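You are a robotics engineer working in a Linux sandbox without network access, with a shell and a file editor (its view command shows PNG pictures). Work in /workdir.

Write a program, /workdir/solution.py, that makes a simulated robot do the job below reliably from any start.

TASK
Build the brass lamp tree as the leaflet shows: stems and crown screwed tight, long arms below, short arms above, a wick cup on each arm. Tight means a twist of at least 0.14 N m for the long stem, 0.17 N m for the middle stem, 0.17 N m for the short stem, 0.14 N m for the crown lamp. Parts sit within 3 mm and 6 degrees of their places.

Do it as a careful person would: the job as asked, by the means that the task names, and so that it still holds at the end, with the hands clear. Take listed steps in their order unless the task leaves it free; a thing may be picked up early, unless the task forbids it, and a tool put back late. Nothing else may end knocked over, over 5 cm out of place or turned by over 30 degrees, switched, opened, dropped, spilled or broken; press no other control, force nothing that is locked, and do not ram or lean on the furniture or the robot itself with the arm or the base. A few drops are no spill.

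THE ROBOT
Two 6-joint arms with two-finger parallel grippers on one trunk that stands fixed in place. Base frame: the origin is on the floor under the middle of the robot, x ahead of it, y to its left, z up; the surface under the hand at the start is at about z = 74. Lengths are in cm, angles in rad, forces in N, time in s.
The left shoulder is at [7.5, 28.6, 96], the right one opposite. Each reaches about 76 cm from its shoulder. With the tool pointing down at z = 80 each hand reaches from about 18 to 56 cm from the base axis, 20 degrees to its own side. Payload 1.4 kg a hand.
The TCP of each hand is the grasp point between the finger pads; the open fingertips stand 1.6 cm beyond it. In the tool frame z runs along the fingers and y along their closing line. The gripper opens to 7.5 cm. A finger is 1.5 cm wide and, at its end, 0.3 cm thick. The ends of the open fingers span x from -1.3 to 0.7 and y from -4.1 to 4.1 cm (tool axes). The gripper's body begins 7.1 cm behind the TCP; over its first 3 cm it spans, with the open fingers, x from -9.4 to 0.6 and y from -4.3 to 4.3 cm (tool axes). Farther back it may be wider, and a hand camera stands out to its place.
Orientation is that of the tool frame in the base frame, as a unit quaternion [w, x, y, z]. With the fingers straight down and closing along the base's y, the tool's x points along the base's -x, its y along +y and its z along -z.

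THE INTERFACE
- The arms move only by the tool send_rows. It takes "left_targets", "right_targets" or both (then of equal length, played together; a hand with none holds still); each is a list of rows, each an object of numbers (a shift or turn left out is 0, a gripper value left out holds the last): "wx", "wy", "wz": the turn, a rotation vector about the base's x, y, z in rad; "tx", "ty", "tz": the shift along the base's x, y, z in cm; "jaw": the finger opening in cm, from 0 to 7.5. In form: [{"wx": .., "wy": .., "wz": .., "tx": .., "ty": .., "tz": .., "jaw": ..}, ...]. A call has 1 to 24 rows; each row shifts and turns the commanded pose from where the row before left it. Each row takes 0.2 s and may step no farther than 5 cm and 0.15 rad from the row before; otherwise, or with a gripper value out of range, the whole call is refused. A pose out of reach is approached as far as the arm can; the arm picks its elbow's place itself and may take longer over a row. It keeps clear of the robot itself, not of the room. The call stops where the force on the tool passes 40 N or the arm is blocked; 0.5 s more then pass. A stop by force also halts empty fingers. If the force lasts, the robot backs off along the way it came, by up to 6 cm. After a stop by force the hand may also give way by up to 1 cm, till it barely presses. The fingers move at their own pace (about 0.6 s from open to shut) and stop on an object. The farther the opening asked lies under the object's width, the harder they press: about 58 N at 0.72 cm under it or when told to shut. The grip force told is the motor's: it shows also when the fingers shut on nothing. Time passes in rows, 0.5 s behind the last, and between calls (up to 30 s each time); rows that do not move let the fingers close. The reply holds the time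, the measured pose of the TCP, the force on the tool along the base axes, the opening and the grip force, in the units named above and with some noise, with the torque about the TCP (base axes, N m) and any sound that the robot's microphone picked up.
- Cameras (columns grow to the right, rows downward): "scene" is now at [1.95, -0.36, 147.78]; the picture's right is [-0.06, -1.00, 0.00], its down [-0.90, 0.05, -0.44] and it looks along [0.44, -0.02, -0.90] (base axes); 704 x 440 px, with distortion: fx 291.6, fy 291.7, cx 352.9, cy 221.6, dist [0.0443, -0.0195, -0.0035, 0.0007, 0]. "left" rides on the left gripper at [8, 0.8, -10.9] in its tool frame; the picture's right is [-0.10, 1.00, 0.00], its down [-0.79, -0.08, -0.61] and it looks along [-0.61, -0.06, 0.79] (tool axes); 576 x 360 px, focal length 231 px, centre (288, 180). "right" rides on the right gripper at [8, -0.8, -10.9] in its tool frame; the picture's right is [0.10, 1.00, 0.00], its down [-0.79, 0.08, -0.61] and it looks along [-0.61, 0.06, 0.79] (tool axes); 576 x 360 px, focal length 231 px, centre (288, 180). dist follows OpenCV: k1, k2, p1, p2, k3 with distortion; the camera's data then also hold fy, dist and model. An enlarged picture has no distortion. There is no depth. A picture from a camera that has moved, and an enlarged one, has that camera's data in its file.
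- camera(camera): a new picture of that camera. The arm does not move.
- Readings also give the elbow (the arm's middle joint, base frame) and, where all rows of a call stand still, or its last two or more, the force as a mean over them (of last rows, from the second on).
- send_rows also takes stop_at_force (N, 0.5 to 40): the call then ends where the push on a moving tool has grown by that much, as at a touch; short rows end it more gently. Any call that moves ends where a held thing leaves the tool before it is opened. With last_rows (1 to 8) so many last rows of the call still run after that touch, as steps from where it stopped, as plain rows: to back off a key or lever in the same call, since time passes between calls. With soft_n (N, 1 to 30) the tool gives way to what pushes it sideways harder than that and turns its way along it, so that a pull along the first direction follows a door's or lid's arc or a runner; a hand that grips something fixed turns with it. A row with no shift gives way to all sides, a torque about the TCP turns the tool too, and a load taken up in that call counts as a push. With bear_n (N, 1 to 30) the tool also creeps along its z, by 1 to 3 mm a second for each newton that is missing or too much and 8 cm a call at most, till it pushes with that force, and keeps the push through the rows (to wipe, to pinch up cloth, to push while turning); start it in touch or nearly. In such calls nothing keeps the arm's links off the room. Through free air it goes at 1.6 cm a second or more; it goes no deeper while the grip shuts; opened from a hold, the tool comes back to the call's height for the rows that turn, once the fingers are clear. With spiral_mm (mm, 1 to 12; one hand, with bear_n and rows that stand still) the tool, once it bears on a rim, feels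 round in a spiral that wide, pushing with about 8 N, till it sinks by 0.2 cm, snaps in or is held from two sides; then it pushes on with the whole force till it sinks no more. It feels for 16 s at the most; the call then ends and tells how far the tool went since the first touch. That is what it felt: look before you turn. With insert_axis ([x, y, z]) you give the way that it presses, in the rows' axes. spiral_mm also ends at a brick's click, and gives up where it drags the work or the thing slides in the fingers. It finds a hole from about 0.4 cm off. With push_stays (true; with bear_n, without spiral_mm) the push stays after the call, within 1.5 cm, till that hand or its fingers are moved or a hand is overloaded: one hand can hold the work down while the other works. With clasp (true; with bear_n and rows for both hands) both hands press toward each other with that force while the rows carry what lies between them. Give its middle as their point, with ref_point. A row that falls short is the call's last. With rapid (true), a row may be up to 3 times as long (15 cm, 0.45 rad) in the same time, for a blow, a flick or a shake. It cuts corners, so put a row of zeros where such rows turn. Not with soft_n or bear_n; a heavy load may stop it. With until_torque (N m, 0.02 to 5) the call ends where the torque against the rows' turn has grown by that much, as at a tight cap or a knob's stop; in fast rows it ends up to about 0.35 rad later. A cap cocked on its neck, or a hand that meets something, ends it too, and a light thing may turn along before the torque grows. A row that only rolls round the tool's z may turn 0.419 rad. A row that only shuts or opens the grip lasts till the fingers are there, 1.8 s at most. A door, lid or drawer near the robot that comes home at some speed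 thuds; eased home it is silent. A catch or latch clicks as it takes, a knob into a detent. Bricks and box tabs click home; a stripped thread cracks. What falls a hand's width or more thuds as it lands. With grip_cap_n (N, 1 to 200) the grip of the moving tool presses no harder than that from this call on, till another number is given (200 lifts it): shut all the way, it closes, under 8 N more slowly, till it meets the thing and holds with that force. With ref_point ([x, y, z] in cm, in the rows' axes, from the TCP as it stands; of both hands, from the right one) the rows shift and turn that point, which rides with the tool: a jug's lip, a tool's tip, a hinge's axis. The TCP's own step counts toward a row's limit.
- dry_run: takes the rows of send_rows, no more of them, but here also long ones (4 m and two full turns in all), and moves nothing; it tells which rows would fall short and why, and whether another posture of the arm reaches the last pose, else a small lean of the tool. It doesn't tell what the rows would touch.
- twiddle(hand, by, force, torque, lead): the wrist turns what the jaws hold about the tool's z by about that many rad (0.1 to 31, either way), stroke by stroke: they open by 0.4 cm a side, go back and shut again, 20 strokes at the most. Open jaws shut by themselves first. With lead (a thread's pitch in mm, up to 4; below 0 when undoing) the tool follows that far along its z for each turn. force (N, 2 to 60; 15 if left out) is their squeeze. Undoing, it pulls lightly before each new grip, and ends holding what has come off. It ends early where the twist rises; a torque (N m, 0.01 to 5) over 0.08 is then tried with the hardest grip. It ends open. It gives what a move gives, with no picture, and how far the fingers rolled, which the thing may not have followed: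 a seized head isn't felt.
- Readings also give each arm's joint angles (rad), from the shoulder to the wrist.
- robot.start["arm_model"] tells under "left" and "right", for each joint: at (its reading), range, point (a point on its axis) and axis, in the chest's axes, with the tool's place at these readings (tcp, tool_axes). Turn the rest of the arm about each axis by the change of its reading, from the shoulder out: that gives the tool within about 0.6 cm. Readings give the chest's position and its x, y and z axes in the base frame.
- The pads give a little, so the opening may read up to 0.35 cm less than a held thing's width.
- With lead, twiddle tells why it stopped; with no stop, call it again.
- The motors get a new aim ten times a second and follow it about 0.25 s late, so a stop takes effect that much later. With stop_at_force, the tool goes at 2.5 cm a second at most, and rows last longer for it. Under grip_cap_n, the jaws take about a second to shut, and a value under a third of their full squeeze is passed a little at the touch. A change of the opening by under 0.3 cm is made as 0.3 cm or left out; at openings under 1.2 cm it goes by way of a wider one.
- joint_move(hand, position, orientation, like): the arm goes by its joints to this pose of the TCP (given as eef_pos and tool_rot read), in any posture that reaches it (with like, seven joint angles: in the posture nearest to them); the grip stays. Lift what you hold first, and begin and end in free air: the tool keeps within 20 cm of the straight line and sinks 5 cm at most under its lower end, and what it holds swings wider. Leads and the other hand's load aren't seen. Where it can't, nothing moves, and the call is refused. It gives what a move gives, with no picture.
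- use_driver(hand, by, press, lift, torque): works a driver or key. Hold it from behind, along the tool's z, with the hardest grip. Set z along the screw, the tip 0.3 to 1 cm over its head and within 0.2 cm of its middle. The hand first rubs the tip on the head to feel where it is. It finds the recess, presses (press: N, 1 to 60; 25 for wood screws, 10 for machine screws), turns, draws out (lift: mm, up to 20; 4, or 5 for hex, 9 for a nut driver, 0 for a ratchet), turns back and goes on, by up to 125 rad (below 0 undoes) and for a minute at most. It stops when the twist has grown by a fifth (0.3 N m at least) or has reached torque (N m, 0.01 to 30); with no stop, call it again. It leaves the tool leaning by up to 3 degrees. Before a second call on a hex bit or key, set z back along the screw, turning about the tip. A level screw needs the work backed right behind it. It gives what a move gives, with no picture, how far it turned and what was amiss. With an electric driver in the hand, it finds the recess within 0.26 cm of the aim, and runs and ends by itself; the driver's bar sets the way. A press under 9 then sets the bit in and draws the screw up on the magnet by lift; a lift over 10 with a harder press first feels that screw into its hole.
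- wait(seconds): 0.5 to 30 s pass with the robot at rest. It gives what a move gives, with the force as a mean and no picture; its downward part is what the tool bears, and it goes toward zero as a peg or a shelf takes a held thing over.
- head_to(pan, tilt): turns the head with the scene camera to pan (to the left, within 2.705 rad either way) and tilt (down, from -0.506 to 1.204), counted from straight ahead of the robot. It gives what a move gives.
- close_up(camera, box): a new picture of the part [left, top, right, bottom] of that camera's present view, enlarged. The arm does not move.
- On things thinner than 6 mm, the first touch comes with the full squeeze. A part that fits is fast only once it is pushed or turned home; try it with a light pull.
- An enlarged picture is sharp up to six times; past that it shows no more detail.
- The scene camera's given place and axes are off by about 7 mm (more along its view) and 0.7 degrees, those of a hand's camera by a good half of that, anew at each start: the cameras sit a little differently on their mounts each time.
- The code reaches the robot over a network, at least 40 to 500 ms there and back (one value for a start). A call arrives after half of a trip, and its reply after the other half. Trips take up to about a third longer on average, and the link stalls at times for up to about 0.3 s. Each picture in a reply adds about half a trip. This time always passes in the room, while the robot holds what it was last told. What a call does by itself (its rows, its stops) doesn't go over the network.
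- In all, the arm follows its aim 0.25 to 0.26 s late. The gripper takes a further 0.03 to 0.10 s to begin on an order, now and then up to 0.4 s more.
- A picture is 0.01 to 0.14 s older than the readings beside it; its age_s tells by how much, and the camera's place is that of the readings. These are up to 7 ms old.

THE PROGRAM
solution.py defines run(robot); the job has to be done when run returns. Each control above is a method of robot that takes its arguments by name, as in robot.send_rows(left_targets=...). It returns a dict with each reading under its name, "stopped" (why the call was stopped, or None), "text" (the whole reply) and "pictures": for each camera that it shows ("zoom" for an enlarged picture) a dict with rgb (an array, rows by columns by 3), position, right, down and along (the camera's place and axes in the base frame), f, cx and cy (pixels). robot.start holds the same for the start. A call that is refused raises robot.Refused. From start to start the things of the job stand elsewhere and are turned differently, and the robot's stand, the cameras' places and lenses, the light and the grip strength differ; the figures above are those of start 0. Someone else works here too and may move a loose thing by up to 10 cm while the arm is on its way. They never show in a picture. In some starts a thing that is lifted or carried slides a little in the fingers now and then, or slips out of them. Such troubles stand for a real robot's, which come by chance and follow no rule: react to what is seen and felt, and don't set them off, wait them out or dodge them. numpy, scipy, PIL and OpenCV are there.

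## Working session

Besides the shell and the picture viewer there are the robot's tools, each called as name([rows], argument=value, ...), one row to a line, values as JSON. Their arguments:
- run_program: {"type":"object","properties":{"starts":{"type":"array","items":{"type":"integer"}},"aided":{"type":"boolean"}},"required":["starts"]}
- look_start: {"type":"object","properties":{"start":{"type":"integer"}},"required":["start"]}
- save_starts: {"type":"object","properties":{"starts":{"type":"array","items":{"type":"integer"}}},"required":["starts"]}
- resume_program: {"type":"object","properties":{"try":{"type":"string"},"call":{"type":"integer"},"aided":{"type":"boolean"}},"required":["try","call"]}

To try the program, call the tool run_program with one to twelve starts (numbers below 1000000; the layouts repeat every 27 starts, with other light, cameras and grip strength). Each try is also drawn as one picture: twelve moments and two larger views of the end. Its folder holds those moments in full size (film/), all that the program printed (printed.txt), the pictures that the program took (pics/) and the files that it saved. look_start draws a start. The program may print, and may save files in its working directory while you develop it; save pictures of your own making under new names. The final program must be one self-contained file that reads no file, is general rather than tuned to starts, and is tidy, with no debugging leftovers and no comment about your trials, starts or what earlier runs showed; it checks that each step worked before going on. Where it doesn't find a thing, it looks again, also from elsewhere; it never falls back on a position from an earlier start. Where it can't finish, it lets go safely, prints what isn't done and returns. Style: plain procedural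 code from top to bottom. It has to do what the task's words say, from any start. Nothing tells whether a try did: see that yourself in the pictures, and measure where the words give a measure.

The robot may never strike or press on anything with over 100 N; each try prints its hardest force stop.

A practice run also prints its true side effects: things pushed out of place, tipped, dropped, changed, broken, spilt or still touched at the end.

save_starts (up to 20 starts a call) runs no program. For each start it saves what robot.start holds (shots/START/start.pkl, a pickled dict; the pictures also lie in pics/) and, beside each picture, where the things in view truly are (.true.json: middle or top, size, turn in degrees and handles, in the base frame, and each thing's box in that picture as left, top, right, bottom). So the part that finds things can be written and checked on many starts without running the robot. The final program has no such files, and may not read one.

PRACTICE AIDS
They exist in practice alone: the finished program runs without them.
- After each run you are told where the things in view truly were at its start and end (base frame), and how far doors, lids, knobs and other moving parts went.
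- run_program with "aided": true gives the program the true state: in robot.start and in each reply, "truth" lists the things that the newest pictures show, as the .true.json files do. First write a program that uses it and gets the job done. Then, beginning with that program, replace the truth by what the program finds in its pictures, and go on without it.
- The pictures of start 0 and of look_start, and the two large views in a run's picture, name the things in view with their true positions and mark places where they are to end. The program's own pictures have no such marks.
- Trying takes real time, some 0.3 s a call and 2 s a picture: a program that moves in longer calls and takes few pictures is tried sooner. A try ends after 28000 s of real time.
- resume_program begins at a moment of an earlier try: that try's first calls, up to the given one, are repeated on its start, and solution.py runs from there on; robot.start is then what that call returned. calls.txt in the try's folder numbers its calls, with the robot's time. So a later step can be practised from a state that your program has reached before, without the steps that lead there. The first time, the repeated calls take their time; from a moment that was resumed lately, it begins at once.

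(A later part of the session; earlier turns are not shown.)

```bash
cd /workdir && cat src/65_look.py src/85_recover.py src/90_main.py
```

```text
# ---------------------------------------------------------------- looking
# The world holds the robot, its hands, the scene camera, the boards, the loose things and the tree.

# How far a thing may lie from where it is believed to be: the spreads of its shift and of its turn.
GRIP_PLAY = (0.13, 0.05, 0.13), (0.025, 0.05, 0.025)
TABLE_PLAY = (0.3, 0.3, 0.11), (0.025, 0.025, 0.1)
FOOT_PLAY = (0.1, 0.1, 0.01), (1e-4, 1e-4, 0.01)
SEAT_PLAY = {"four-slot hub": (0.01, (0.001, 0.001, 0.05)), "three-slot hub": (0.01, (0.001, 0.001, 0.05)),
             "long arm": (0.02, 0.015), "short arm": (0.02, 0.015)}
SLIPS = (1, 0.2), (0, 0.2), (2, 0.2), (1, 0.42), (0, 0.45), (2, 0.45), (1, 0.65), (1, 0.9)
FINE = 0.15, 0.08, 0.04, 0.025


def frames_in(world):
    hands = list(world["hands"].values())
    return world["boards"] + world["loose"] + world["tree"] + hands + [h["held"] for h in hands if h["held"]]


def pixels_in(camera, points):
    """Where points of the room lie in a camera's whole picture."""
    lens = camera["lens"]
    local = apply(inverse(placed(camera)), points)
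    flat = local[..., :2] / np.maximum(local[..., 2:], 0.1)
    square = np.minimum(norm(flat)[..., None] ** 2, 2)
    k1, k2 = lens["dist"][:2] if lens.get("dist") is not None else (0, 0)
    return lens["f"] * flat * (1 + k1 * square + k2 * square ** 2) + [lens["cx"], lens["cy"]]


def picture_size(camera):
    return np.array(camera["lens"]["rgb"].shape[1::-1])


def in_sight(camera, point):
    pixel = pixels_in(camera, point)
    return np.all((pixel > 10) & (pixel < picture_size(camera) - 10))


def enlarged(world, camera, corner, size):
    corner = np.clip(corner, 0, picture_size(camera) - size)
    return world["robot"].close_up(camera=camera["name"], box=np.r_[corner, corner + size].tolist())["pictures"]["zoom"]


def view_of(world, camera, points, border=0.6):
    """An enlarged view that holds these points of the room, with a border in cm."""
    whole = picture_size(camera)
    pixels = np.clip(pixels_in(camera, points), 0, whole)
    spare = border * camera["lens"]["f"] / norm(points - placed(camera)[:3, 3]).min()
    size = whole * np.clip(np.max((np.ptp(pixels, axis=0) + 2 * spare) / whole), 1 / 6, 1)
    return make_view(enlarged(world, camera, (pixels.min(0) + pixels.max(0) - size) / 2, size), camera)


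def whole_view(world, camera):
    return make_view(world["robot"].camera(camera=camera["name"])["pictures"][camera["name"]], camera)


def overview(world):
    """One fine view of the whole table from the scene camera."""
    camera = world["scene"]
    pixels = pixels_in(camera, np.array([(x, y, TABLE) for x in (17, 86) for y in (-66, 57)]))
    pixels, size = np.clip(pixels, 0, picture_size(camera)), picture_size(camera) / 4.4
    columns, lines = (np.linspace(low, high - side, int((high - low - side) / (0.88 * side)) + 2)
                      for low, high, side in zip(pixels.min(0), pixels.max(0), size))
    return make_view(stitched([enlarged(world, camera, (u, v), size) for v in lines for u in columns]), camera)


def still_view(world, camera, points, border=0.6):
    """An enlarged view whose camera stays where it is now."""
    return view_of(world, dict(camera, T=placed(camera), parent=None), points, border)


def points_of(frame):
    return apply(placed(frame), skin(frame["shape"]))


def match(shares, counts):
    """The share of all fitted contours that met an edge."""
    return shares @ counts / max(counts.sum(), 40)


def missing_kinds(world):
    present = [frame.get("kind") for frame in frames_in(world)]
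    return [kind for kind, count in KIT.items() if present.count(kind) < count]


def take_in(world, found):
    """Adds found things to the loose ones, the surest first, as far as the kit lacks them and their places are free."""
    for thing in sorted(found, key=lambda t: -t["quality"]):
        shared = [np.mean(shape_distance(other["shape"], apply(inverse(placed(other)), points_of(thing))) < 0.5)
                  for other in world["loose"] + world["tree"]]
        if thing["kind"] in missing_kinds(world) and max(shared, default=0) < 0.45:
            world["loose"].append(thing)


def leaflet_frame(edge):
    """A slab that leans back from the leaflet's lower edge."""
    along = (edge[1] - edge[0]) * np.sign(edge[1, 1] - edge[0, 1])
    half = norm(along) / 2 + 0.5
    return {"T": shift(*edge.mean(0)) @ turn(2, np.arctan2(-along[0], along[1])),
            "shape": make_shape([plate([(0, 0), (20, 0), (20, 30), (12, 30)], -half, half, 5)])}


def first_survey(world):
    """Finds the table, the leaflet, the boards and the parts. Returns the view that showed them."""
    view = overview(world)
    small = shrunk(view, view["f"] / 640)
    _, wood, cloth, paper = materials(small["rgb"])
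    region = find_table(small, cloth, paper)[2]
    world["boards"] = find_boards(view, small, wood & region)
    take_in(world, find_parts(view, small, region, list(KIT), world["boards"], [])[0])
    return view


def note_table(world, view):
    small = shrunk(view, view["f"] / 640)
    world["table"], edge, _ = find_table(small, *materials(small["rgb"])[2:])
    world["fixtures"] = [] if edge is None else [leaflet_frame(edge)]


def note_strays(world):
    """Notes brass that lies where nothing is known to lie, for someone may have moved a thing there."""
    view = view_of(world, world["scene"], np.array([(x, y, TABLE) for x in (18, 64) for y in (-58, 56)]))
    known = np.zeros(view["rgb"].shape[:2], np.uint8)
    for frame in frames_in(world):
        paint(known, view, frame, 1)
    strange = (yellowness(cv2.blur(view["rgb"], (2, 2)) + 0.0) > 0.5) & (1 - cv2.dilate(known, None, iterations=4))
    for pixels in blobs(strange, 40):
        spots = on_level(view, pixels[::len(pixels) // 20], TABLE + 1.2)
        world["strays"].append({"T": np.eye(4), "shape": ball_shape(np.insert(spots, 3, 1.5, 1))})
        say('STRAY', spots.mean(0).round(1), len(pixels)); snap(view, [], [], 'stray')  # DEV


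def sighting(world, hand):
    """The tool's true pose as its camera sees it among the things on the table, with the pairs that show it."""
    view = whole_view(world, dict(hand["camera"]))
    tool = view["camera"]["parent"] = {"T": hand["T"], "shape": hand["shape"], "read": hand["q"] - hand["offset"]}
    eye = placed(view["camera"])
    seen = [f for f in world["boards"] + world["loose"]
            if in_picture(view, project(view, middle(f))[0]) and norm(middle(f) - eye[:3, 3]) < 50]
    if len(seen) < 3:
        return None
    tool["pairs"], tries = [(view, frame) for frame in seen], []
    depth = np.median([project(view, middle(frame))[1] for frame in seen])
    for roll in (0, -0.07, 0.07):
        rolled = eye @ turn(2, roll)
        tool["T"] = rolled @ inverse(hand["camera"]["T"])
        slide = likely_shifts(view, seen, [tool], 0.16 * depth, 1)[0]
        aimed = pose(swing(rolled[:3, 2] * depth + 0.7 * slide, rolled[:3, 2]) @ rolled[:3, :3], rolled[:3, 3])
        tool["T"] = aimed @ inverse(hand["camera"]["T"])
        shares, counts, covariance = fit(tool["pairs"], [belief(tool, 1, 0.05)], [tool], (0.9, 0.5, 0.3, 0.15, 0.06))
        tries.append((match(shares, counts), tool["T"], covariance))
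        if tries[-1][0] > 0.66:
            break
    share, tool["T"], tool["covariance"] = max(tries, key=lambda t: t[0])
    return tool if share > 0.52 else None


def adjust_all(world, view, tools):
    """Fits the scene camera, the things and the tools' poses to all their views together."""
    things = world["boards"] + world["loose"]
    beliefs = [belief(world["scene"], 0.5, 0.01)] + [belief(tool, 1, 0.05) for tool in tools]
    for thing in things:
        lifted = thing["kind"] in KIT and near_board(middle(thing), world["boards"], 4)
        tilt = 0.05 if lifted else 0.02 if thing["T"][2, 2] < 0.999 else 0.001
        beliefs.append(belief(thing, [2, 2, 0.3 if lifted else 0.01 + tilt], [tilt, tilt, 0.1]))
    pairs = [(view, thing) for thing in things] + [pair for tool in tools for pair in tool["pairs"]]
    fit(pairs, beliefs, things, (0.15, 0.08, 0.04))


def find_mount(world, hand):
    """Measures how a hand's camera sits, from the outlines of the open fingers."""
    camera, fingers = hand["camera"], {"T": np.eye(4), "parent": hand, "shape": finger_outlines()}
    views = [whole_view(world, camera), make_view(enlarged(world, camera, (178, 110), np.array([220, 138])), camera)]
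    given, tries = belief(camera, 0.4, 0.005), []
    for slide in likely_shifts(views[1], [fingers], [], 1.0):
        for depth in (-0.6, 0, 0.6):
            camera["T"] = moved(given[1], -slide @ hand["T"][:3, :3]) @ shift(0, 0, depth)
            shares, _, _ = fit([(view, fingers) for view in views], [given], spreads=(0.2, 0.15, 0.1, 0.05, 0.03))
            tries.append((shares.mean(), camera["T"]))
    share, best = max(tries, key=lambda t: t[0])
    camera["T"] = best if share > 0.7 else given[1]
    return share > 0.7


def refit(view, frames, free, shift_sigma, turn_sigma, others, reach=1.0):
    """Fits one free frame so that the frames lie on a view's edges, searching farther if need be."""
    pairs, given = [(view, frame) for frame in frames], belief(free, shift_sigma, turn_sigma)
    sense = -1 if any(free is link for link in lineage(view["camera"])) else 1
    axes = np.eye(3) if free.get("parent") is None else placed(free["parent"])[:3, :3]
    best = (0, given[1])
    for slide in likely_shifts(view, frames, others, reach) + [np.zeros(3)]:
        free["T"] = moved(given[1], sense * slide @ axes)
        shares, counts, _ = fit(pairs, [given], others, FINE)
        best = max(best, (match(shares, counts), free["T"]), key=lambda b: b[0])
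        if best[0] > 0.68:
            break
    free["T"] = best[1] if best[0] > 0.35 else given[1]
    return best[0]


def likely_poses(views, hand, thing, others):
    """Poses in which to look for a thing: as believed, shifted onto edges and, if held, turned between the fingers."""
    given, axes = thing["T"], np.eye(3) if thing["parent"] is None else placed(thing["parent"])[:3, :3]
    turns = [turn(axis, sense * angle) for axis, angle in SLIPS for sense in (1, -1) if thing is hand["held"]]
    yield given
    for slip in [np.eye(4)] + turns:
        for view in views:
            start = thing["T"] = shift(0, 0, 1) @ slip @ shift(0, 0, -1) @ given
            for slide in likely_shifts(view, [thing], others, 1.0, 1 + (len(views) == 1)):
                yield moved(start, slide @ axes)


def way_gone(thing, T):
    """How far a thing's points lie, on average, from where they were in that pose."""
    return norm(apply(thing["T"] - T, skin(thing["shape"]))).mean()


def refit_thing(views, hand, thing, play, others):
    """Fits a thing to views, the nearer to its believed pose the better. Tells how well it suits them."""
    given, best = thing["T"], (0, thing["T"])
    for start in likely_poses(views, hand, thing, others):
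        thing["T"] = start
        shares, counts, _ = fit([(view, thing) for view in views], [belief(thing, *play)], others, FINE)
        TRIED.append((match(shares, counts), way_gone(thing, given)))  # DEV
        best = max(best, (match(shares, counts) - 0.08 * min(way_gone(thing, given), 2), thing["T"]), key=lambda b: b[0])
        if best[0] > 0.68:
            break
    thing["T"] = best[1] if best[0] > 0.4 else given
    return best[0]


def is_hidden(views, frame, others, least=35):
    return sum(len(visible_edges(view, frame, others)[0]) for view in views) < least


def look_at(world, hand, thing):
    """Notes just where the hand's camera shows a thing. Tells whether it is about where it was believed to be, or hidden."""
    views, others, held = [view_of(world, hand["camera"], points_of(thing), 1.0)], frames_in(world), thing is hand["held"]
    return (is_hidden(views, thing, others, 35 if held else 70)
            or refit_thing(views, hand, thing, GRIP_PLAY if held else TABLE_PLAY, others) > 0.46)


def find_hand(world, hand):
    """Measures where a hand is among the boards and things that its camera shows."""
    view, frames, given = whole_view(world, hand["camera"]), world["boards"] + world["loose"], hand["T"]
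    pairs = [(view, frame) for frame in frames if norm(middle(frame) - given[:3, 3]) < frame["shape"]["radius"] + 10]
    shares, counts, _ = fit(pairs, [belief(hand, 0.3, 0.004)], frames_in(world), (0.4, 0.25, *FINE))
    say('  find hand %.2f' % match(shares, counts), counts, (10 * difference(hand['T'], given)).round(1)); snap(view, frames, frames_in(world), 'hand')  # DEV
    hand["T"] = hand["T"] if match(shares, counts) > 0.45 else given
    hand["base"] = hand["T"] @ inverse(forward(np.eye(4), hand["q"]))


def watch(world, hand, thing, play, part):
    """Measures from all three cameras how a thing lies to the seat of a part. Tells whether both were seen.

    A held thing is expected as it was gripped, until it is seen to have slipped.
    """
    others, support = frames_in(world), part["parent"]
    seat = seat_of(part)[:3, 3]
    points = np.vstack([points_of(thing), seat + 3 * np.eye(3), seat - 3 * np.eye(3)])
    near = [p for p in without(world["tree"], thing) if norm(middle(p) - seat) < p["shape"]["radius"] + 5]
    views = [view_of(world, hand["camera"], points)]
    beliefs = [belief(hand, 0.15, 0.003), belief(world["tree"][0], *FOOT_PLAY)]
    beliefs += [belief(link, *SEAT_PLAY[link["kind"]]) for link in lineage(support) if link["kind"] in SEAT_PLAY]
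    refit(views[0], near, hand, 0.2, 0.003, others, 0.8)
    for camera in (world["scene"], world["hands"][OTHER[hand["side"]]]["camera"]):
        if in_sight(camera, seat):
            view = still_view(world, camera, points)
            given = belief(view["camera"], 0.2, 0.002)
            if any(refit(view, frames, view["camera"], 0.2, 0.002, others, 0.8) > 0.45 for frames in (near, near + [thing])):
                views.append(view)
                beliefs.append(given)
    if thing is hand["held"]:
        thing["T"] = thing["gripped"]
    given, hidden = belief(thing, *play), thing is hand["held"] and is_hidden(views, thing, others)
    if not hidden:
        refit_thing(views, hand, thing, play, others)
    if way_gone(thing, given[1]) > 0.25:
        given, thing["gripped"] = belief(thing, *play), thing["T"]
    pairs = [(view, frame) for frame in [thing] + near for view in views]
    shares, counts, _ = fit(pairs, beliefs + [given], others, FINE)
    say('  watch', len(views), '%.2f' % match(shares[len(views):], counts[len(views):]), shares[:len(views)].round(2), counts[:len(views)])  # DEV
    for view in views: snap(view, near + [thing], others, 'w')  # DEV
    hand["base"] = hand["T"] @ inverse(forward(np.eye(4), hand["q"]))
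    k = len(views)
    return (hidden or match(shares[:k], counts[:k]) > 0.48) and (counts[k:].sum() < 60 or match(shares[k:], counts[k:]) > 0.45)


# ---------------------------------------------------------------- looking again

TREE_ROOM = turned((11.2, 0), (11.2, 16), (8.5, 16.5), (8.5, 23.2), (3, 23.5), (3, 28.5))
< truncated lines 291-346 >
...       settle(view, foot, [])
        tries.append((refit(view, trunk, foot, (0.3, 0.3, 0.001), 1e-4, others, 1.5) - 0.01 * norm(slide), foot["T"]))
    foot["T"] = max(tries, key=lambda t: t[0])[1]
    say('FOOT', np.round([t[0] for t in tries], 2), (10 * difference(foot['T'], given)[:3]).round(1))  # DEV


def turn_to_arms(views, hub, arms, others):
    """Turns a hub about its axis until the arms in it lie on the views' edges."""
    given = hub["T"]
    best, period = (0.4, given), 2 * np.pi / (len(arms) if len(arms) == SLOTS[hub["kind"]] else 1)
    for angle in sorted(wrap(np.arange(0, period, 0.08), period), key=abs):
        hub["T"] = given @ turn(2, angle)
        pairs = [(view, arm) for view in views for arm in arms]
        shares, counts, _ = fit(pairs, [belief(hub, *SEAT_PLAY[hub["kind"]])], others, (0.25, 0.1))
        best = max(best, (match(shares, counts), hub["T"]), key=lambda b: b[0])
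        if best[0] > 0.7:
            break
    say('  arms %.2f' % best[0], '%.2f' % difference(best[1], given)[5], shares.round(1), counts)  # DEV
    hub["T"] = best[1]
    check(best[0] > 0.4 or len(arms) == 1, "the arms of the tree can't be made out")


def find_tree(world):
    """Measures anew how the tree stands and how its hubs are turned. Returns the views that show it."""
    hand, foot = world["builder"], world["tree"][0]
    centre = apply(foot["T"], (0, 0, 16))
    reset_base(hand)
    for q in viewpoints(world, hand, centre, 26, 0.9)[:1]:
        take_places(world, q, WIDE_OPEN, centre)
    points, others = apply(foot["T"], skin(TREE_ROOM)[::20]), frames_in(world)
    views = [still_view(world, camera, points) for camera in (world["scene"], hand["camera"], world["helper"]["camera"])
             if in_sight(camera, centre)]
    find_foot(world, views[0])
    views = [view for view in views if refit(view, trunk_of(world), view["camera"], 0.3, 0.002, others, 1.5) > 0.45]
    check(views, "the tree can't be made out")
    for hub in (part for part in world["tree"] if part["kind"] in SLOTS):
        arms = [part for part in world["tree"] if part["parent"] is hub and part["done"]]
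        if arms:
            turn_to_arms(views, hub, arms, others)
        else:
            turn_to_slots(views, hub, others)
        fit([(view, part) for view in views for part in [hub] + arms], [belief(hub, *SEAT_PLAY[hub["kind"]])], others, (0.1, 0.05))
        say('HUB', hub['kind'], len(views), 'yaw %.1f' % np.degrees(np.arctan2(*placed(hub)[1::-1, 0])))  # DEV
    for view in views: snap(view, world['tree'], others, 'tree')  # DEV
    return views


def look_over_tree(world):
    """Notes the arms and cups that seem to have left their places."""
    views = find_tree(world)
    for part in world["tree"]:
        if part["kind"] in ("cup", *ARM_REACH) and not any(other["parent"] is part for other in world["tree"]):
            part["done"] &= not is_gone(views, part, frames_in(world))


def examine(world, part):
    """Looks at a doubtful part of the tree, from several sides if need be. One that is out of place counts as loose."""
    hand, seated = world["builder"], None
    for distance, steepness in ((20, 0.5), (23, 0.9), (26, 0.6)):
        places = viewpoints(world, hand, middle(part), distance, steepness)
        if seated is None and len(places):
            take_places(world, places[0], WIDE_OPEN, seat_of(part)[:3, 3])
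            seated = is_seated(world, part, UNSCREWED if part["kind"] in TWISTS else 0.2)
    part["lost"] = seated is None
    if not seated:
        world["tree"] = without(world["tree"], part)
        world["loose"] += [] if part["lost"] else [make_thing(part["kind"], placed(part))]


def find_missing(world, view, small, region):
    """Things of the missing kinds in a region of a view, also on the boards or the foot, and the places of other brass."""
    known = frames_in(world)[len(world["boards"]):]
    return find_parts(view, small, region, missing_kinds(world), world["boards"] + world["tree"][:1], known)


def look_closer(world, scene_view, place, guesses):
    """Looks for missing things round a place with a hand's camera, and judges all things there anew by both views."""
    hand = nearest_hand(world, place)
    places = viewpoints(world, hand, place, 22, np.interp(norm((place - hand["base"][:3, 3])[:2]), (45, 70), (1.3, 0.8)))
    if not len(places):
        return
    travel(world, hand, places[0], WIDE_OPEN)
    view = still_view(world, hand["camera"], place[None], 8)
    small = shrunk(view, view["f"] / (8 * project(view, place)[1]))
    region = cv2.circle(np.zeros(small["rgb"].shape[:2], np.uint8), project(small, place)[0].astype(int).tolist(), 80, 1, -1)
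    others = world["boards"] + world["tree"]
    landmarks = [frame for frame in others + world["loose"] if norm(middle(frame) - place) < frame["shape"]["radius"] + 10]
    camera_play = 0.02 if refit(view, landmarks, view["camera"], 0.3, 0.002, frames_in(world)) > 0.55 else 0.3
    guesses += [thing for thing in world["loose"] if norm(middle(thing) - place) < 5]
    world["loose"] = [thing for thing in world["loose"] if norm(middle(thing) - place) >= 5]
    found = find_missing(world, view, small, region)[0] + [thing for thing in guesses if norm(middle(thing) - place) < 5]
    guesses[:] = [thing for thing in guesses if norm(middle(thing) - place) >= 5]
    for thing in found:
        closer = dict(view, camera=dict(view["camera"]))
        beliefs = [belief(thing, (0.3, 0.3, 0.06), 0.05), belief(closer["camera"], camera_play, 0.001)]
        shares, counts, _ = fit([(closer, thing), (scene_view, thing)], beliefs, others + world["loose"], (0.3, 0.15, 0.08, 0.04))
        say('  closer', thing['kind'], middle(thing).round(1), '%.2f' % thing['quality'], shares.round(2), counts, 'low %.2f' % points_of(thing)[:, 2].min())  # DEV
        thing["quality"] = match(shares, counts)
    snap(view, found, others, 'closer')  # DEV
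    take_in(world, [thing for thing in found if thing["quality"] > 0.55])


def survey(world):
    """Looks over the table again, forgets the things that have moved, and searches for all that are missing."""
    for hand in world["hands"].values():
        travel(world, hand, PARKED[hand["side"]], WIDE_OPEN)
    view, others, troubled = overview(world), frames_in(world), world["in work"]
    small = shrunk(view, view["f"] / 640)
    _, wood, cloth, paper = materials(small["rgb"])
    region = find_table(small, cloth, paper)[2]
    if any(is_gone([view], board, others) for board in world["boards"]):
        world["boards"] = max(find_boards(view, small, wood & region), world["boards"], key=len)
    world["loose"] = [thing for thing in world["loose"] if not is_gone([view], thing, others)]
    kept = [middle(thing) for thing in world["loose"]]
    found, puzzles = find_missing(world, view, small, region)
    say('SURVEY', missing_kinds(world), [(t['kind'], middle(t).round(0), round(t['quality'], 2)) for t in found], np.round(puzzles))  # DEV
    snap(view, world['loose'] + found, others, 'survey')  # DEV
    blind_spots = [apply(board["T"], (0, y, 1)) for board in world["boards"] for y in (-7, 7)]
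    blind_spots += [foot["T"][:3, 3] + (x, y, 1) for foot in world["tree"][:1] for x, y in ((11, 0), (4, 11), (4, -11))]
    for place in [middle(thing) for thing in found] + puzzles[:4] + blind_spots:
        if missing_kinds(world):
            look_closer(world, view, place, found)
    take_in(world, found)
    world["strays"] = []
    note_strays(world)
    for thing in world["loose"]:
        if troubled and thing["kind"] == troubled["kind"] and all(norm(middle(thing) - place) > 1 for place in kept):
            thing["troubles"] = troubled["troubles"] + 1


def look_again(world):
    """Finds out how things stand after a step has failed."""
    if world.pop('resumed', 0): return  # DEV
    clear_hands(world)
    if world["tree"]:
        find_foot(world, overview(world))
        look_over_tree(world)
    world["loose"] = without(world["loose"], world["in work"])
    for part in due_parts(world):
        if part["lost"] and part["parent"]["done"] and part["kind"] in missing_kinds(world):
            part["T"] = part["seat"]
            world["tree"].append(part)
    for part in [part for part in world["tree"] if not part["done"]]:
        examine(world, part)
    survey(world)


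# ---------------------------------------------------------------- building the tree

ELBOW_ROOM, MOST_TROUBLES = 13, 30
HUB_DRAG = 0.12  # how far a hub turns along while the stem above it is tightened


def choose_site(world):
    """Settles which hand builds the tree and where: near its shoulder, with few parts in the way or out of its reach."""
    spots = free_spots(world, world["boards"] + world["fixtures"], 6.8)[:, :2]
    parts = np.array([middle(thing)[:2] for thing in world["loose"] if thing["kind"] != "foot"])
    crowding = np.clip((ELBOW_ROOM + 1 - cdist(spots, parts)), 0, 1).sum(1) + 0.03 * abs(spots[:, 1]) + np.maximum(31 - spots[:, 0], 0)
    costs = np.array([crowding + ((norm(spots - base[:2, 3]) - 31) / 4.5) ** 4 + np.sum(norm(parts - base[:2, 3]) > 60)
                      for base in SHOULDERS.values()])
    side, best = np.unravel_index(np.argmin(costs), costs.shape)
    world.update(builder=list(world["hands"].values())[side], site=spots[best])
    world["helper"] = world["hands"][OTHER[world["builder"]["side"]]]
    world["tree room"] = {"T": shift(*world["site"], TABLE), "shape": TREE_ROOM}
    say('SITE', world['builder']['side'], world['site'].round(1), 'D %.1f crowd %.1f cost %.1f' % (norm(world['site'] - world['builder']['base'][:2, 3]), crowding[best], costs.min()))  # DEV


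def is_in_the_way(world, thing):
    """Whether a thing lies too near the site, or could hardly be taken once the tree stands there."""
    return (norm(middle(thing)[:2] - world["site"]) < ELBOW_ROOM
            or all(len(ways_to_take(world, world[role], thing, 0, [world["tree room"]])[0]) < 8 for role in ("builder", "helper")))


def is_behind_site(world, thing):
    """Whether only the builder gets to a thing, and only with its arm stretched out over the site."""
    out, site = np.array([middle(thing)[:2], world["site"]]) - world["builder"]["base"][:2, 3]
    return nearest_hand(world, middle(thing)) is world["builder"] and norm(out) > 58 and angle_between(out, site) < 0.52


def clear_site(world, foot):
    """Moves the things aside that are in the tree's way, as far as the hands can."""
    things = sorted(without(world["loose"], foot), key=lambda thing: norm(middle(thing)[:2] - world["site"]))
    for attempt in range(4):
        things = [thing for thing in things if is_in_the_way(world, thing) and not move_aside(world, thing)]
        stuck = [thing for thing in things if is_behind_site(world, thing) and thing["troubles"] < 3]
        if stuck and attempt:
            make_way(world, stuck[0])
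    check(all(norm(points_of(thing)[:, :2] - world["site"]).min() > 6.5 for thing in things), "the site can't be cleared")


def stand_foot(world, foot, part):
    """Stands the foot on the site."""
    goals = shift(*world["site"], TABLE) @ turn(2, np.arange(24) * np.pi / 12)
    for _ in range(4):
        plan = cheapest(plan_carry(world, hand, foot, goals) for hand in world["hands"].values())
        if plan["cost"] < np.inf:
            break
        if not move_aside(world, foot):
            make_way(world, foot)
    check(plan["cost"] < np.inf, "no grasp takes the foot to its site")
    pick(world, plan)
    set_down(world, plan["hand"], plan["goal"])
    part["T"] = shift(*foot["T"][:2, 3], TABLE)
    world.update(loose=without(world["loose"], foot), tree=[part])


def turn_seat(world, hub):
    """Turns the lower hub's slots half away from the builder, and one of the upper hub's midway between two of them."""
    x, y, _ = apply(inverse(placed(hub["parent"])), world["builder"]["base"][:3, 3])
    if hub["kind"] == "three-slot hub":
        x, y, _ = (inverse(placed(hub["parent"])) @ placed(world["tree"][2]))[:3, 0]
    hub["T"] = hub["seat"] = shift(*hub["seat"][:3, 3]) @ turn(2, np.arctan2(y, x) + np.pi / 4 + HUB_DRAG)


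def due_parts(world):
    """The parts that are not done, in the leaflet's order."""
    return [part for part in world["parts"] if not part["done"]]


def add_part(world):
    """Does the next step of the leaflet. An arm may go into any free slot of its hub; those that lie flat have first choice."""
    begun = [part for part in world["tree"] if not part["done"]]
    part = (begun + due_parts(world))[0]
    kind = part["kind"]
    if not begun:
        things = sorted((thing for thing in world["loose"] if thing["kind"] == kind),
                        key=lambda thing: norm(middle(thing)[:2] - world["site"]) + 100 * thing["troubles"])
        check(things, "no " + kind + " is to be seen")
        if kind == "foot":
            clear_site(world, things[0])
            stand_foot(world, things[0], part)
        elif kind in ARM_REACH:
            on_tree = [thing for thing in things if middle(thing)[2] > TABLE + 9]
            flat = [thing for thing in things if thing["T"][2, 2] < 0.7 and thing["troubles"] < 2]
            part = fetch(world, on_tree or flat or things, [other for other in due_parts(world) if other["kind"] == kind])
            mount(world, part)
        else:
            if kind in SLOTS:
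                turn_seat(world, part)
            mount(world, fetch(world, things[:1], [part]))
    if kind in TWISTS:
        screw_down(world, part)
        find_tree(world)
        check(is_seated(world, part), "the " + kind + " is not screwed home")
    part["done"], world["in work"] = True, None


def build_tree(world):
    """Builds as much of the tree as is left, and looks it over."""
    if "site" in world:
        look_again(world)
    else:
        get_ready(world)
        if missing_kinds(world):
            survey(world)
        choose_site(world)
    for _ in due_parts(world):
        save(world, 'w%d' % STATE['n'])  # DEV
        add_part(world)
    look_over_tree(world)
    check(not due_parts(world), "a part seems to have left its place")


def run(robot):
    world = {"robot": robot, "hands": {side: make_hand(robot, side) for side in SIDE}, "parts": lamp_tree(),
             "boards": [], "loose": [], "tree": [], "fixtures": [], "strays": [], "in work": None, "free twists": [0.08]}
    world = STATE.get('world', world)  # DEV
    for job, tries in ((build_tree, MOST_TROUBLES), (clear_hands, 4)):
        for _ in range(tries):
            try:
                job(world)
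                break
            except (RuntimeError, robot.Refused) as trouble:
                print("Trouble:", trouble)
                say('TROUBLE', trouble); save(world, 't%d' % STATE['n'])  # DEV
    left = [part["kind"] for part in due_parts(world)]
    print("Not done: " + ", ".join(left) if left else "The lamp tree is built.")
```

```bash
cd /workdir && sed -n 262,300p src/70_plan.py; HIDE='SAVED\|restate\|CREEP\|refit\|STRAY' W=150 bash tools/lg.sh 038_start111 1180 1320
```

```text
def free_spots(world, frames, room):
    """Points of the table, at random, that lie well within its edge and so far from the frames."""
    spots = np.c_[RANDOM.uniform((20, -54), (60, 52), (3000, 2)), np.full(3000, TABLE + 1)]
    edge = np.array([cv2.pointPolygonTest(world["table"], spot[:2].tolist(), True) for spot in spots])
    gap = np.min([shape_distance(f["shape"], apply(inverse(placed(f)), spots)) for f in frames], 0)
    return spots[(gap > room) & (edge > 6.8)]


def spare_places(world, thing, attitude):
    """Poses on the table, well away from the tree's site, in which a thing could be set down in that attitude."""
    shape, frames = thing["shape"], obstacles(world, thing) + world["strays"]
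    spots = free_spots(world, frames, 3.5)
    x, y, _ = spots[norm(spots[:, :2] - world["site"]) > 16][:400].T
    check(len(x), "no room on the table for the " + thing["kind"])
    offset = np.r_[apply(attitude, shape["middle"])[:2], apply(attitude, skin(shape))[:, 2].min()]
    places = shift(x, y, TABLE) @ turn(2, RANDOM.uniform(0, 2 * np.pi, len(x))) @ moved(attitude, -offset)
    gap = gaps(carry_balls(places, skin_balls(shape)), frames, 2.2, floor=0)
    return places[gap > gap.max() - 0.1]


def plan_move(world, thing, grasps, widths, costs, also=()):
    """The best set-down of a thing that the builder is to take next by one of these grasps, at these costs.

    A cup that lies upside down is tilted until it will tip onto its side.
    """
    builder, goals, later = world["builder"], [], []
    for rest in rests_of(thing["kind"]) + [turn(1, 1.75)] * int(thing["T"][2, 2] < -0.9):
        places = spare_places(world, thing, rest)
        k, g = RANDOM.integers(len(places), size=20000), RANDOM.integers(len(grasps), size=20000)
        taking = work_costs(builder, places[k] @ grasps[g], widths[g], obstacles(world, thing) + list(also), costs[g], 600)
        goals.append(places)
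        later.append(RANDOM.uniform(6, 7, len(places)) - 2 * places[:, 2, 2])
        np.minimum.at(later[-1], k, taking)
    goals = np.vstack(goals)
    later = 1 + np.concatenate(later) + np.interp(norm((goals - builder["base"])[:, :2, 3]), (18, 38, 54, 64), (0.4, 0, 0.3, 3))
    later += 30 * oddness(dict(thing, T=goals))
    return cheapest(plan_carry(world, hand, thing, goals, later) for hand in world["hands"].values())
[1180 1788s] home 1 [ -5.4 -2.9 -17.3] -> [-0.4 0.6 -1.1] [-5. 9. 2.]
[1181 1788s] thing short arm 1 0.73 first 0.75 n 1 [ 0.8 -2.6 0.1] [14. -4. -4.]
[1182 1789s] home 1 [ -0.2 -3. -13.6] -> [-1.6 -0.9 0.3] [-1. 7. -0.]
[1187 1796s] home 4 [-0.5 -0.7 -2.7] -> [-1.2 -0.8 -0.5] [-0. 6. -1.]
[1188 1798s] jaw 0.44
[1189 1800s] home 0 [3. 2.5 2.3] -> [3. 2.5 2.3] [ 20. -24. -1.]
[1190 1800s] thing short arm 1 0.76 first 0.76 n 1 [-0.1 0.3 -0.2] [-3. -9. -1.]
[1190 1800s] SET DOWN [ 42.5 -40.1 75.7] up 0.97
[1195 1808s] thing short arm 1 0.77 first 0.78 n 1 [-0.4 -0. 0. ] [ -4. -11. -9.]
[1196 1810s] home 0 [-0.3 0.1 -1.5] -> [-0.3 0.1 -1.5] [ 0. -2. 4.]
[1200 1816s] thing short arm 1 0.79 first 0.80 n 1 [ 0.1 -1. 1.1] [-11. -3. 27.]
[1200 1816s] PICK the short arm right [ 42.2 -38.2 75.3] up 0.96 w 0.50 lean 28 cost 0.04 elbow 2.24
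[1204 1824s] thing short arm 1 0.81 first 0.82 n 1 [-0.8 -1.3 -0.7] [ -0. 22. -13.]
[1205 1825s] home 1 [ 0.6 -1.8 -14.1] -> [-0.4 -0.7 0.1] [3. 8. 1.]
[1206 1825s] thing short arm 1 0.78 first 0.79 n 1 [ 0.2 0.4 -0.4] [-2. 5. -6.]
[1207 1827s] home 1 [ -0.1 -0.2 -12.2] -> [ 0.8 -0.8 0.7] [-0. 3. -7.]
[1210 1831s] home 2 [ 0. 0.3 -1.7] -> [-0.3 -0.8 0. ] [ 1. 1. -2.]
[1211 1832s] jaw 0.44
[1212 1834s] home 0 [0.8 0.8 1.2] -> [0.8 0.8 1.2] [ 0. -7. 2.]
[1213 1834s] thing short arm 1 0.89 first 0.90 n 1 [-1.1 0.2 -0.3] [ 4. 0. -0.]
[1213 1834s] INSERT short arm lean 11
[1216 1846s] lookout 19 79 2.12 hid 0.34 [ 17. 15. 114.]
[1221 1851s] thing short arm 3 0.62 first 0.63 n 52 [ 0.4 0.4 -1.1] [-28. 1. 3.]
[1221 1851s] watch 3 0.79 [0.85 0.69 0.54] [ 44. 170. 223.]
[1222 1857s] home 1 [ 1.7 4.7 -3.3] -> [ 1.8 -0.2 0.8] [-9. -8. 4.]
[1223 1859s] home 1 [ 2. -0.6 -2.7] -> [-0.4 -0.2 -0.1] [-6. 2. -7.]
[1226 1859s] thing short arm 3 0.65 first 0.65 n 52 [-0.2 0.1 0.1] [-0. -0. 3.]
[1226 1859s] watch 3 0.80 [0.86 0.74 0.56] [ 29. 161. 207.]
[1228 1866s] home 2 [-1.2 -1.4 0. ] -> [-0.4 -0.2 0.3] [ -2. -13. -3.]
[1231 1866s] thing short arm 3 0.65 first 0.65 n 52 [0. 0.1 0. ] [-6. 0. -2.]
[1231 1866s] watch 3 0.80 [0.88 0.73 0.54] [ 35. 166. 222.]
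[1233 1874s] home 2 [-0. 0.9 0. ] -> [ 0. 0.3 -0.1] [ 7. -6. -6.]
[1233 1874s] over [0.2 0.7 5.4] [-22. -3. 6.] jaw 0.44 F [0.3, -1.8, 0.9]
[1234 1876s] down [-0.1 0.6 -5.7] [ 9. 13. 5.] jaw 0.44 F [-1.0, 1.0, 0.4]
[1235 1879s] pushed [ 1.1 1.8 -17.3] [-17. -4. -4.] jaw 0.44 F [2.1, -6.2, 3.1]
[1238 1879s] thing short arm 3 0.69 first 0.70 n 1 [ 0.1 -0. -0.1] [-1. 8. -8.]
[1238 1879s] watch 3 0.79 [0.82 0.74 0.66] [ 17. 125. 172.]
[1238 1879s] seen [ -0.4 1. -17.3] [-16. -13. 10.] jaw 0.44 F [2.1, -6.2, 3.1]
[1243 1884s] thing short arm 3 0.72 first 0.73 n 1 [-0.4 -0.1 0.4] [ 41. -9. -10.]
[1243 1884s] watch 3 0.79 [0.8 0.74 0.68] [174. 226. 258.]
[1243 1884s] SEAT short arm [-0. 0.4 0.2] [ 8. 43. -1.]
[1243 1884s] PICK the short arm right [40.2 -8.4 75. ] up 0.05 w 2.85 lean 5 cost 4.67 elbow 1.69
[1248 1895s] thing short arm 1 0.66 first 0.68 n 2 [ 2.6 0.6 -0.9] [-33. -1. 47.]
[1249 1897s] home 1 [ 2.2 -1.1 -15.2] -> [0.4 0.6 0.5] [ 2. -7. 4.]
[1250 1897s] thing short arm 1 0.71 first 0.72 n 1 [ 0.4 1. -0.6] [-13. -6. -2.]
[1251 1899s] home 1 [ 0.9 2.1 -12.6] -> [-0.9 -0.9 0.1] [ 2. 1. -2.]
[1255 1904s] home 3 [-0.3 0.8 -1.4] -> [ 0.6 -0.4 0.9] [-6. -7. 1.]
[1256 1905s] jaw 2.79
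[1257 1908s] home 0 [ 0.3 -0.4 0.2] -> [ 0.3 -0.4 0.2] [ 3. -1. -1.]
[1258 1908s] thing short arm 1 0.67 first 0.68 n 26 [-0.7 -0.9 -1. ] [ 8. 19. 25.]
[1258 1908s] SET DOWN [ 47.9 -38.8 74.3] up 0.00
[1262 1913s] thing short arm 1 0.70 first 0.71 n 1 [-0.3 -0. 0. ] [12. -5. 1.]
[1264 1916s] home 1 [-1.4 -0.8 -3.4] -> [1.6 0. 0.1] [ 1. -5. 1.]
[1268 1922s] thing short arm 1 0.68 first 0.70 n 2 [-1. -1.6 -0.7] [ -6. -32. 3.]
[1268 1922s] PICK the short arm right [ 45.4 -39. 74.4] up -0.01 w 2.85 lean 2 cost 4.64 elbow 1.57
[1272 1926s] thing short arm 1 0.69 first 0.71 n 1 [ 1.8 1.7 -0.3] [ 9. -7. 1.]
[1273 1928s] home 1 [ 0.6 1.7 -13.4] -> [-0.9 0.9 -1. ] [-1. 7. 5.]
[1274 1928s] thing short arm 1 0.71 first 0.73 n 1 [-0.8 0.5 -1.1] [3. 3. 0.]
[1275 1929s] home 1 [ -1.9 1.6 -13.9] -> [0.3 1.1 0.8] [-1. -8. 5.]
[1277 1932s] home 1 [-0.5 -1.7 -0.7] -> [0.9 0.7 0.4] [ 1. -8. 3.]
[1278 1934s] jaw 2.77
[1279 1936s] home 0 [ 2.3 -0.6 0.8] -> [ 2.3 -0.6 0.8] [-1. -5. -1.]
[1280 1936s] thing short arm 1 0.68 first 0.68 n 23 [ 0.7 -0.9 -0.6] [12. 10. 26.]
[1280 1936s] SET DOWN [37.3 6.6 74.3] up 0.00
[1286 1949s] thing short arm 1 0.69 first 0.69 n 1 [ 0.2 -0. -0.3] [ 4. 3. -1.]
[1287 1951s] home 0 [ 0. -1.1 -1.8] -> [ 0. -1.1 -1.8] [-4. 5. 8.]
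[1291 1957s] thing short arm 1 0.70 first 0.71 n 1 [ 0.2 -0.2 -0.1] [26. 25. -2.]
[1291 1957s] PICK the short arm left [38.7 4.7 74.5] up 0.00 w 2.63 lean 6 cost 4.55 elbow 1.45
[1299 1975s] thing short arm 1 0.62 first 0.64 n 2 [ 0.2 -2.5 2.2] [-10. -10. 3.]
[1300 1977s] home 1 [-0.8 -0.9 -8.2] -> [-0.6 -0.4 -1.5] [-1. -1. 4.]
[1301 1977s] thing short arm 1 0.66 first 0.67 n 2 [-0.1 -0.4 -0.1] [-9. -4. 2.]
[1302 1979s] home 1 [ -0.8 -0.8 -13. ] -> [0.4 0.4 2. ] [ 5. -5. -2.]
[1305 1983s] home 2 [ 0. -0.3 -2.1] -> [-0.1 -1.1 0.6] [ 2. 0. -2.]
[1306 1984s] SOUND heard: thud
[1306 1984s] jaw 0.0
[1306 1984s] TROUBLE the fingers missed the short arm
[1307 1986s] SOUND heard: thud, thud
```

```bash
cd /workdir && cat tools/lg.sh; d=$(python -c "
exec(open('tools/off.py').read().split('def load')[0]) if 0 else None
import glob;print(glob.glob('/workdir/*/038_start122')[0])"); echo $d; grep -n 'TROUBLE\|INSERT long\|PICK the long' $d/log.txt | cut -c1-170; sed -n 1,60p src/30_shapes.py | grep -n 'TAB\|slot\|def arm' 
```

```text
# bash tools/lg.sh RUN [from to] : short log
awk -v a=${2:-0} -v b=${3:-99999} '{n=substr($1,2)+0} (n>=a&&n<=b)||$1!~/^\[/' /workdir/runs/$1*/log.txt | grep -v "${HIDE:-  refit\|  home\|  watch\|CREEP\|stroke 0 8\|SAVED}" | sed 's/tcp \[[^]]*\] //; s/ M \[[^]]*\]//; s/  */ /g; s/np.float64//g; s/array//g' | cut -c1-${W:-200}
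/workdir/runs/038_start122
11:[69 104s] TROUBLE the cup had to be swept into reach
57:[147 203s] PICK the long stem left [67.  35.  75.2] up -0.11 w 2.78 lean 38 cost 1.94 elbow 0.98
74:[173 239s] PICK the long stem right [43.   0.8 75.5] up -0.10 w 2.78 lean 33 cost 0.30 elbow 1.72
85:[191 264s] INSERT long stem lean 64
198:[309 483s] TROUBLE the middle stem is not where it was
498:[661 1026s] PICK the long arm right [ 36.5 -21.2  75.4] up 0.99 w 0.50 lean 11 cost 0.02 elbow 1.98
509:[674 1049s] INSERT long arm lean 5
546:[710 1083s] PICK the long arm right [54.5 -9.4 76.2] up 0.99 w 0.50 lean 56 cost 0.43 elbow 1.62
557:[728 1111s] INSERT long arm lean 49
594:[766 1153s] PICK the long arm right [63.6  2.6 75.5] up 0.99 w 0.50 lean 56 cost 0.84 elbow 0.99
606:[783 1180s] INSERT long arm lean 49
657:[833 1238s] PICK the long arm left [63.6 -5.4 75.4] up 0.99 w 0.50 lean 51 cost 1.61 elbow 1.16
673:[853 1265s] PICK the long arm right [ 42.4 -24.4  75.5] up 0.99 w 0.50 lean 10 cost 0.03 elbow 1.55
684:[870 1294s] INSERT long arm lean 7
901:[1179 1630s] TROUBLE the long arm does not go in
928:[1248 1707s] PICK the long arm right [ 33.6 -29.4  75.4] up 0.99 w 0.50 lean 14 cost 0.23 elbow 2.07
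939:[1260 1721s] INSERT long arm lean 7
1156:[1571 2065s] TROUBLE the long arm does not go in
1183:[1638 2141s] PICK the long arm right [ 33.9 -28.2  75.5] up 0.99 w 0.50 lean 8 cost 0.21 elbow 2.36
1194:[1650 2157s] INSERT long arm lean 2
1424:[1910 2476s] TROUBLE the right arm was stopped: stopped in row 7 (right hand): the held thing left the tool; the commanded pose is now the measured one
7:def slot_marks(T, length=0.49, width=0.275):
8:    """The edges of a slot's mouth round the origin of T, in a face that looks along its z."""
14:def hub_shape(radius, slots, bore=0.425):
15:    """A disc with a bore and with slots that run right through it."""
16:    mouths = [turn(2, 2 * np.pi * k / slots) @ shift(SLOT_RADIUS, 0, 0) @ face
17:              for k in range(slots) for face in (shift(0, 0, HUB_HEIGHT), turn(0, np.pi))]
19:                      [mark for mouth in mouths for mark in slot_marks(mouth)])
22:def arm_shape(reach, under, over, half=0.25, tab=0.46, deep=1.72, disc=0.85, pin=0.295, top=1.85):
36:    marks = [m for k in range(-3, 4) for m in slot_marks(shift(4.5 - RAIL / 2, k * pitch, 3.2), 0.5, 0.3)]
46:KIT = {"foot": 1, "long stem": 1, "middle stem": 1, "short stem": 1, "four-slot hub": 1, "three-slot hub": 1,
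48:WEIGHTS = {"foot": 12, "long stem": 2.0, "middle stem": 1.5, "short stem": 1.0, "four-slot hub": 2.5, "three-slot hub": 2.2,
52:SLOTS = {"four-slot hub": 4, "three-slot hub": 3}
53:SLOT_RADIUS, HUB_HEIGHT, TAB, STUD, HOLDER = 1.7, 1.8, 1.72, 0.98, 0.85
```

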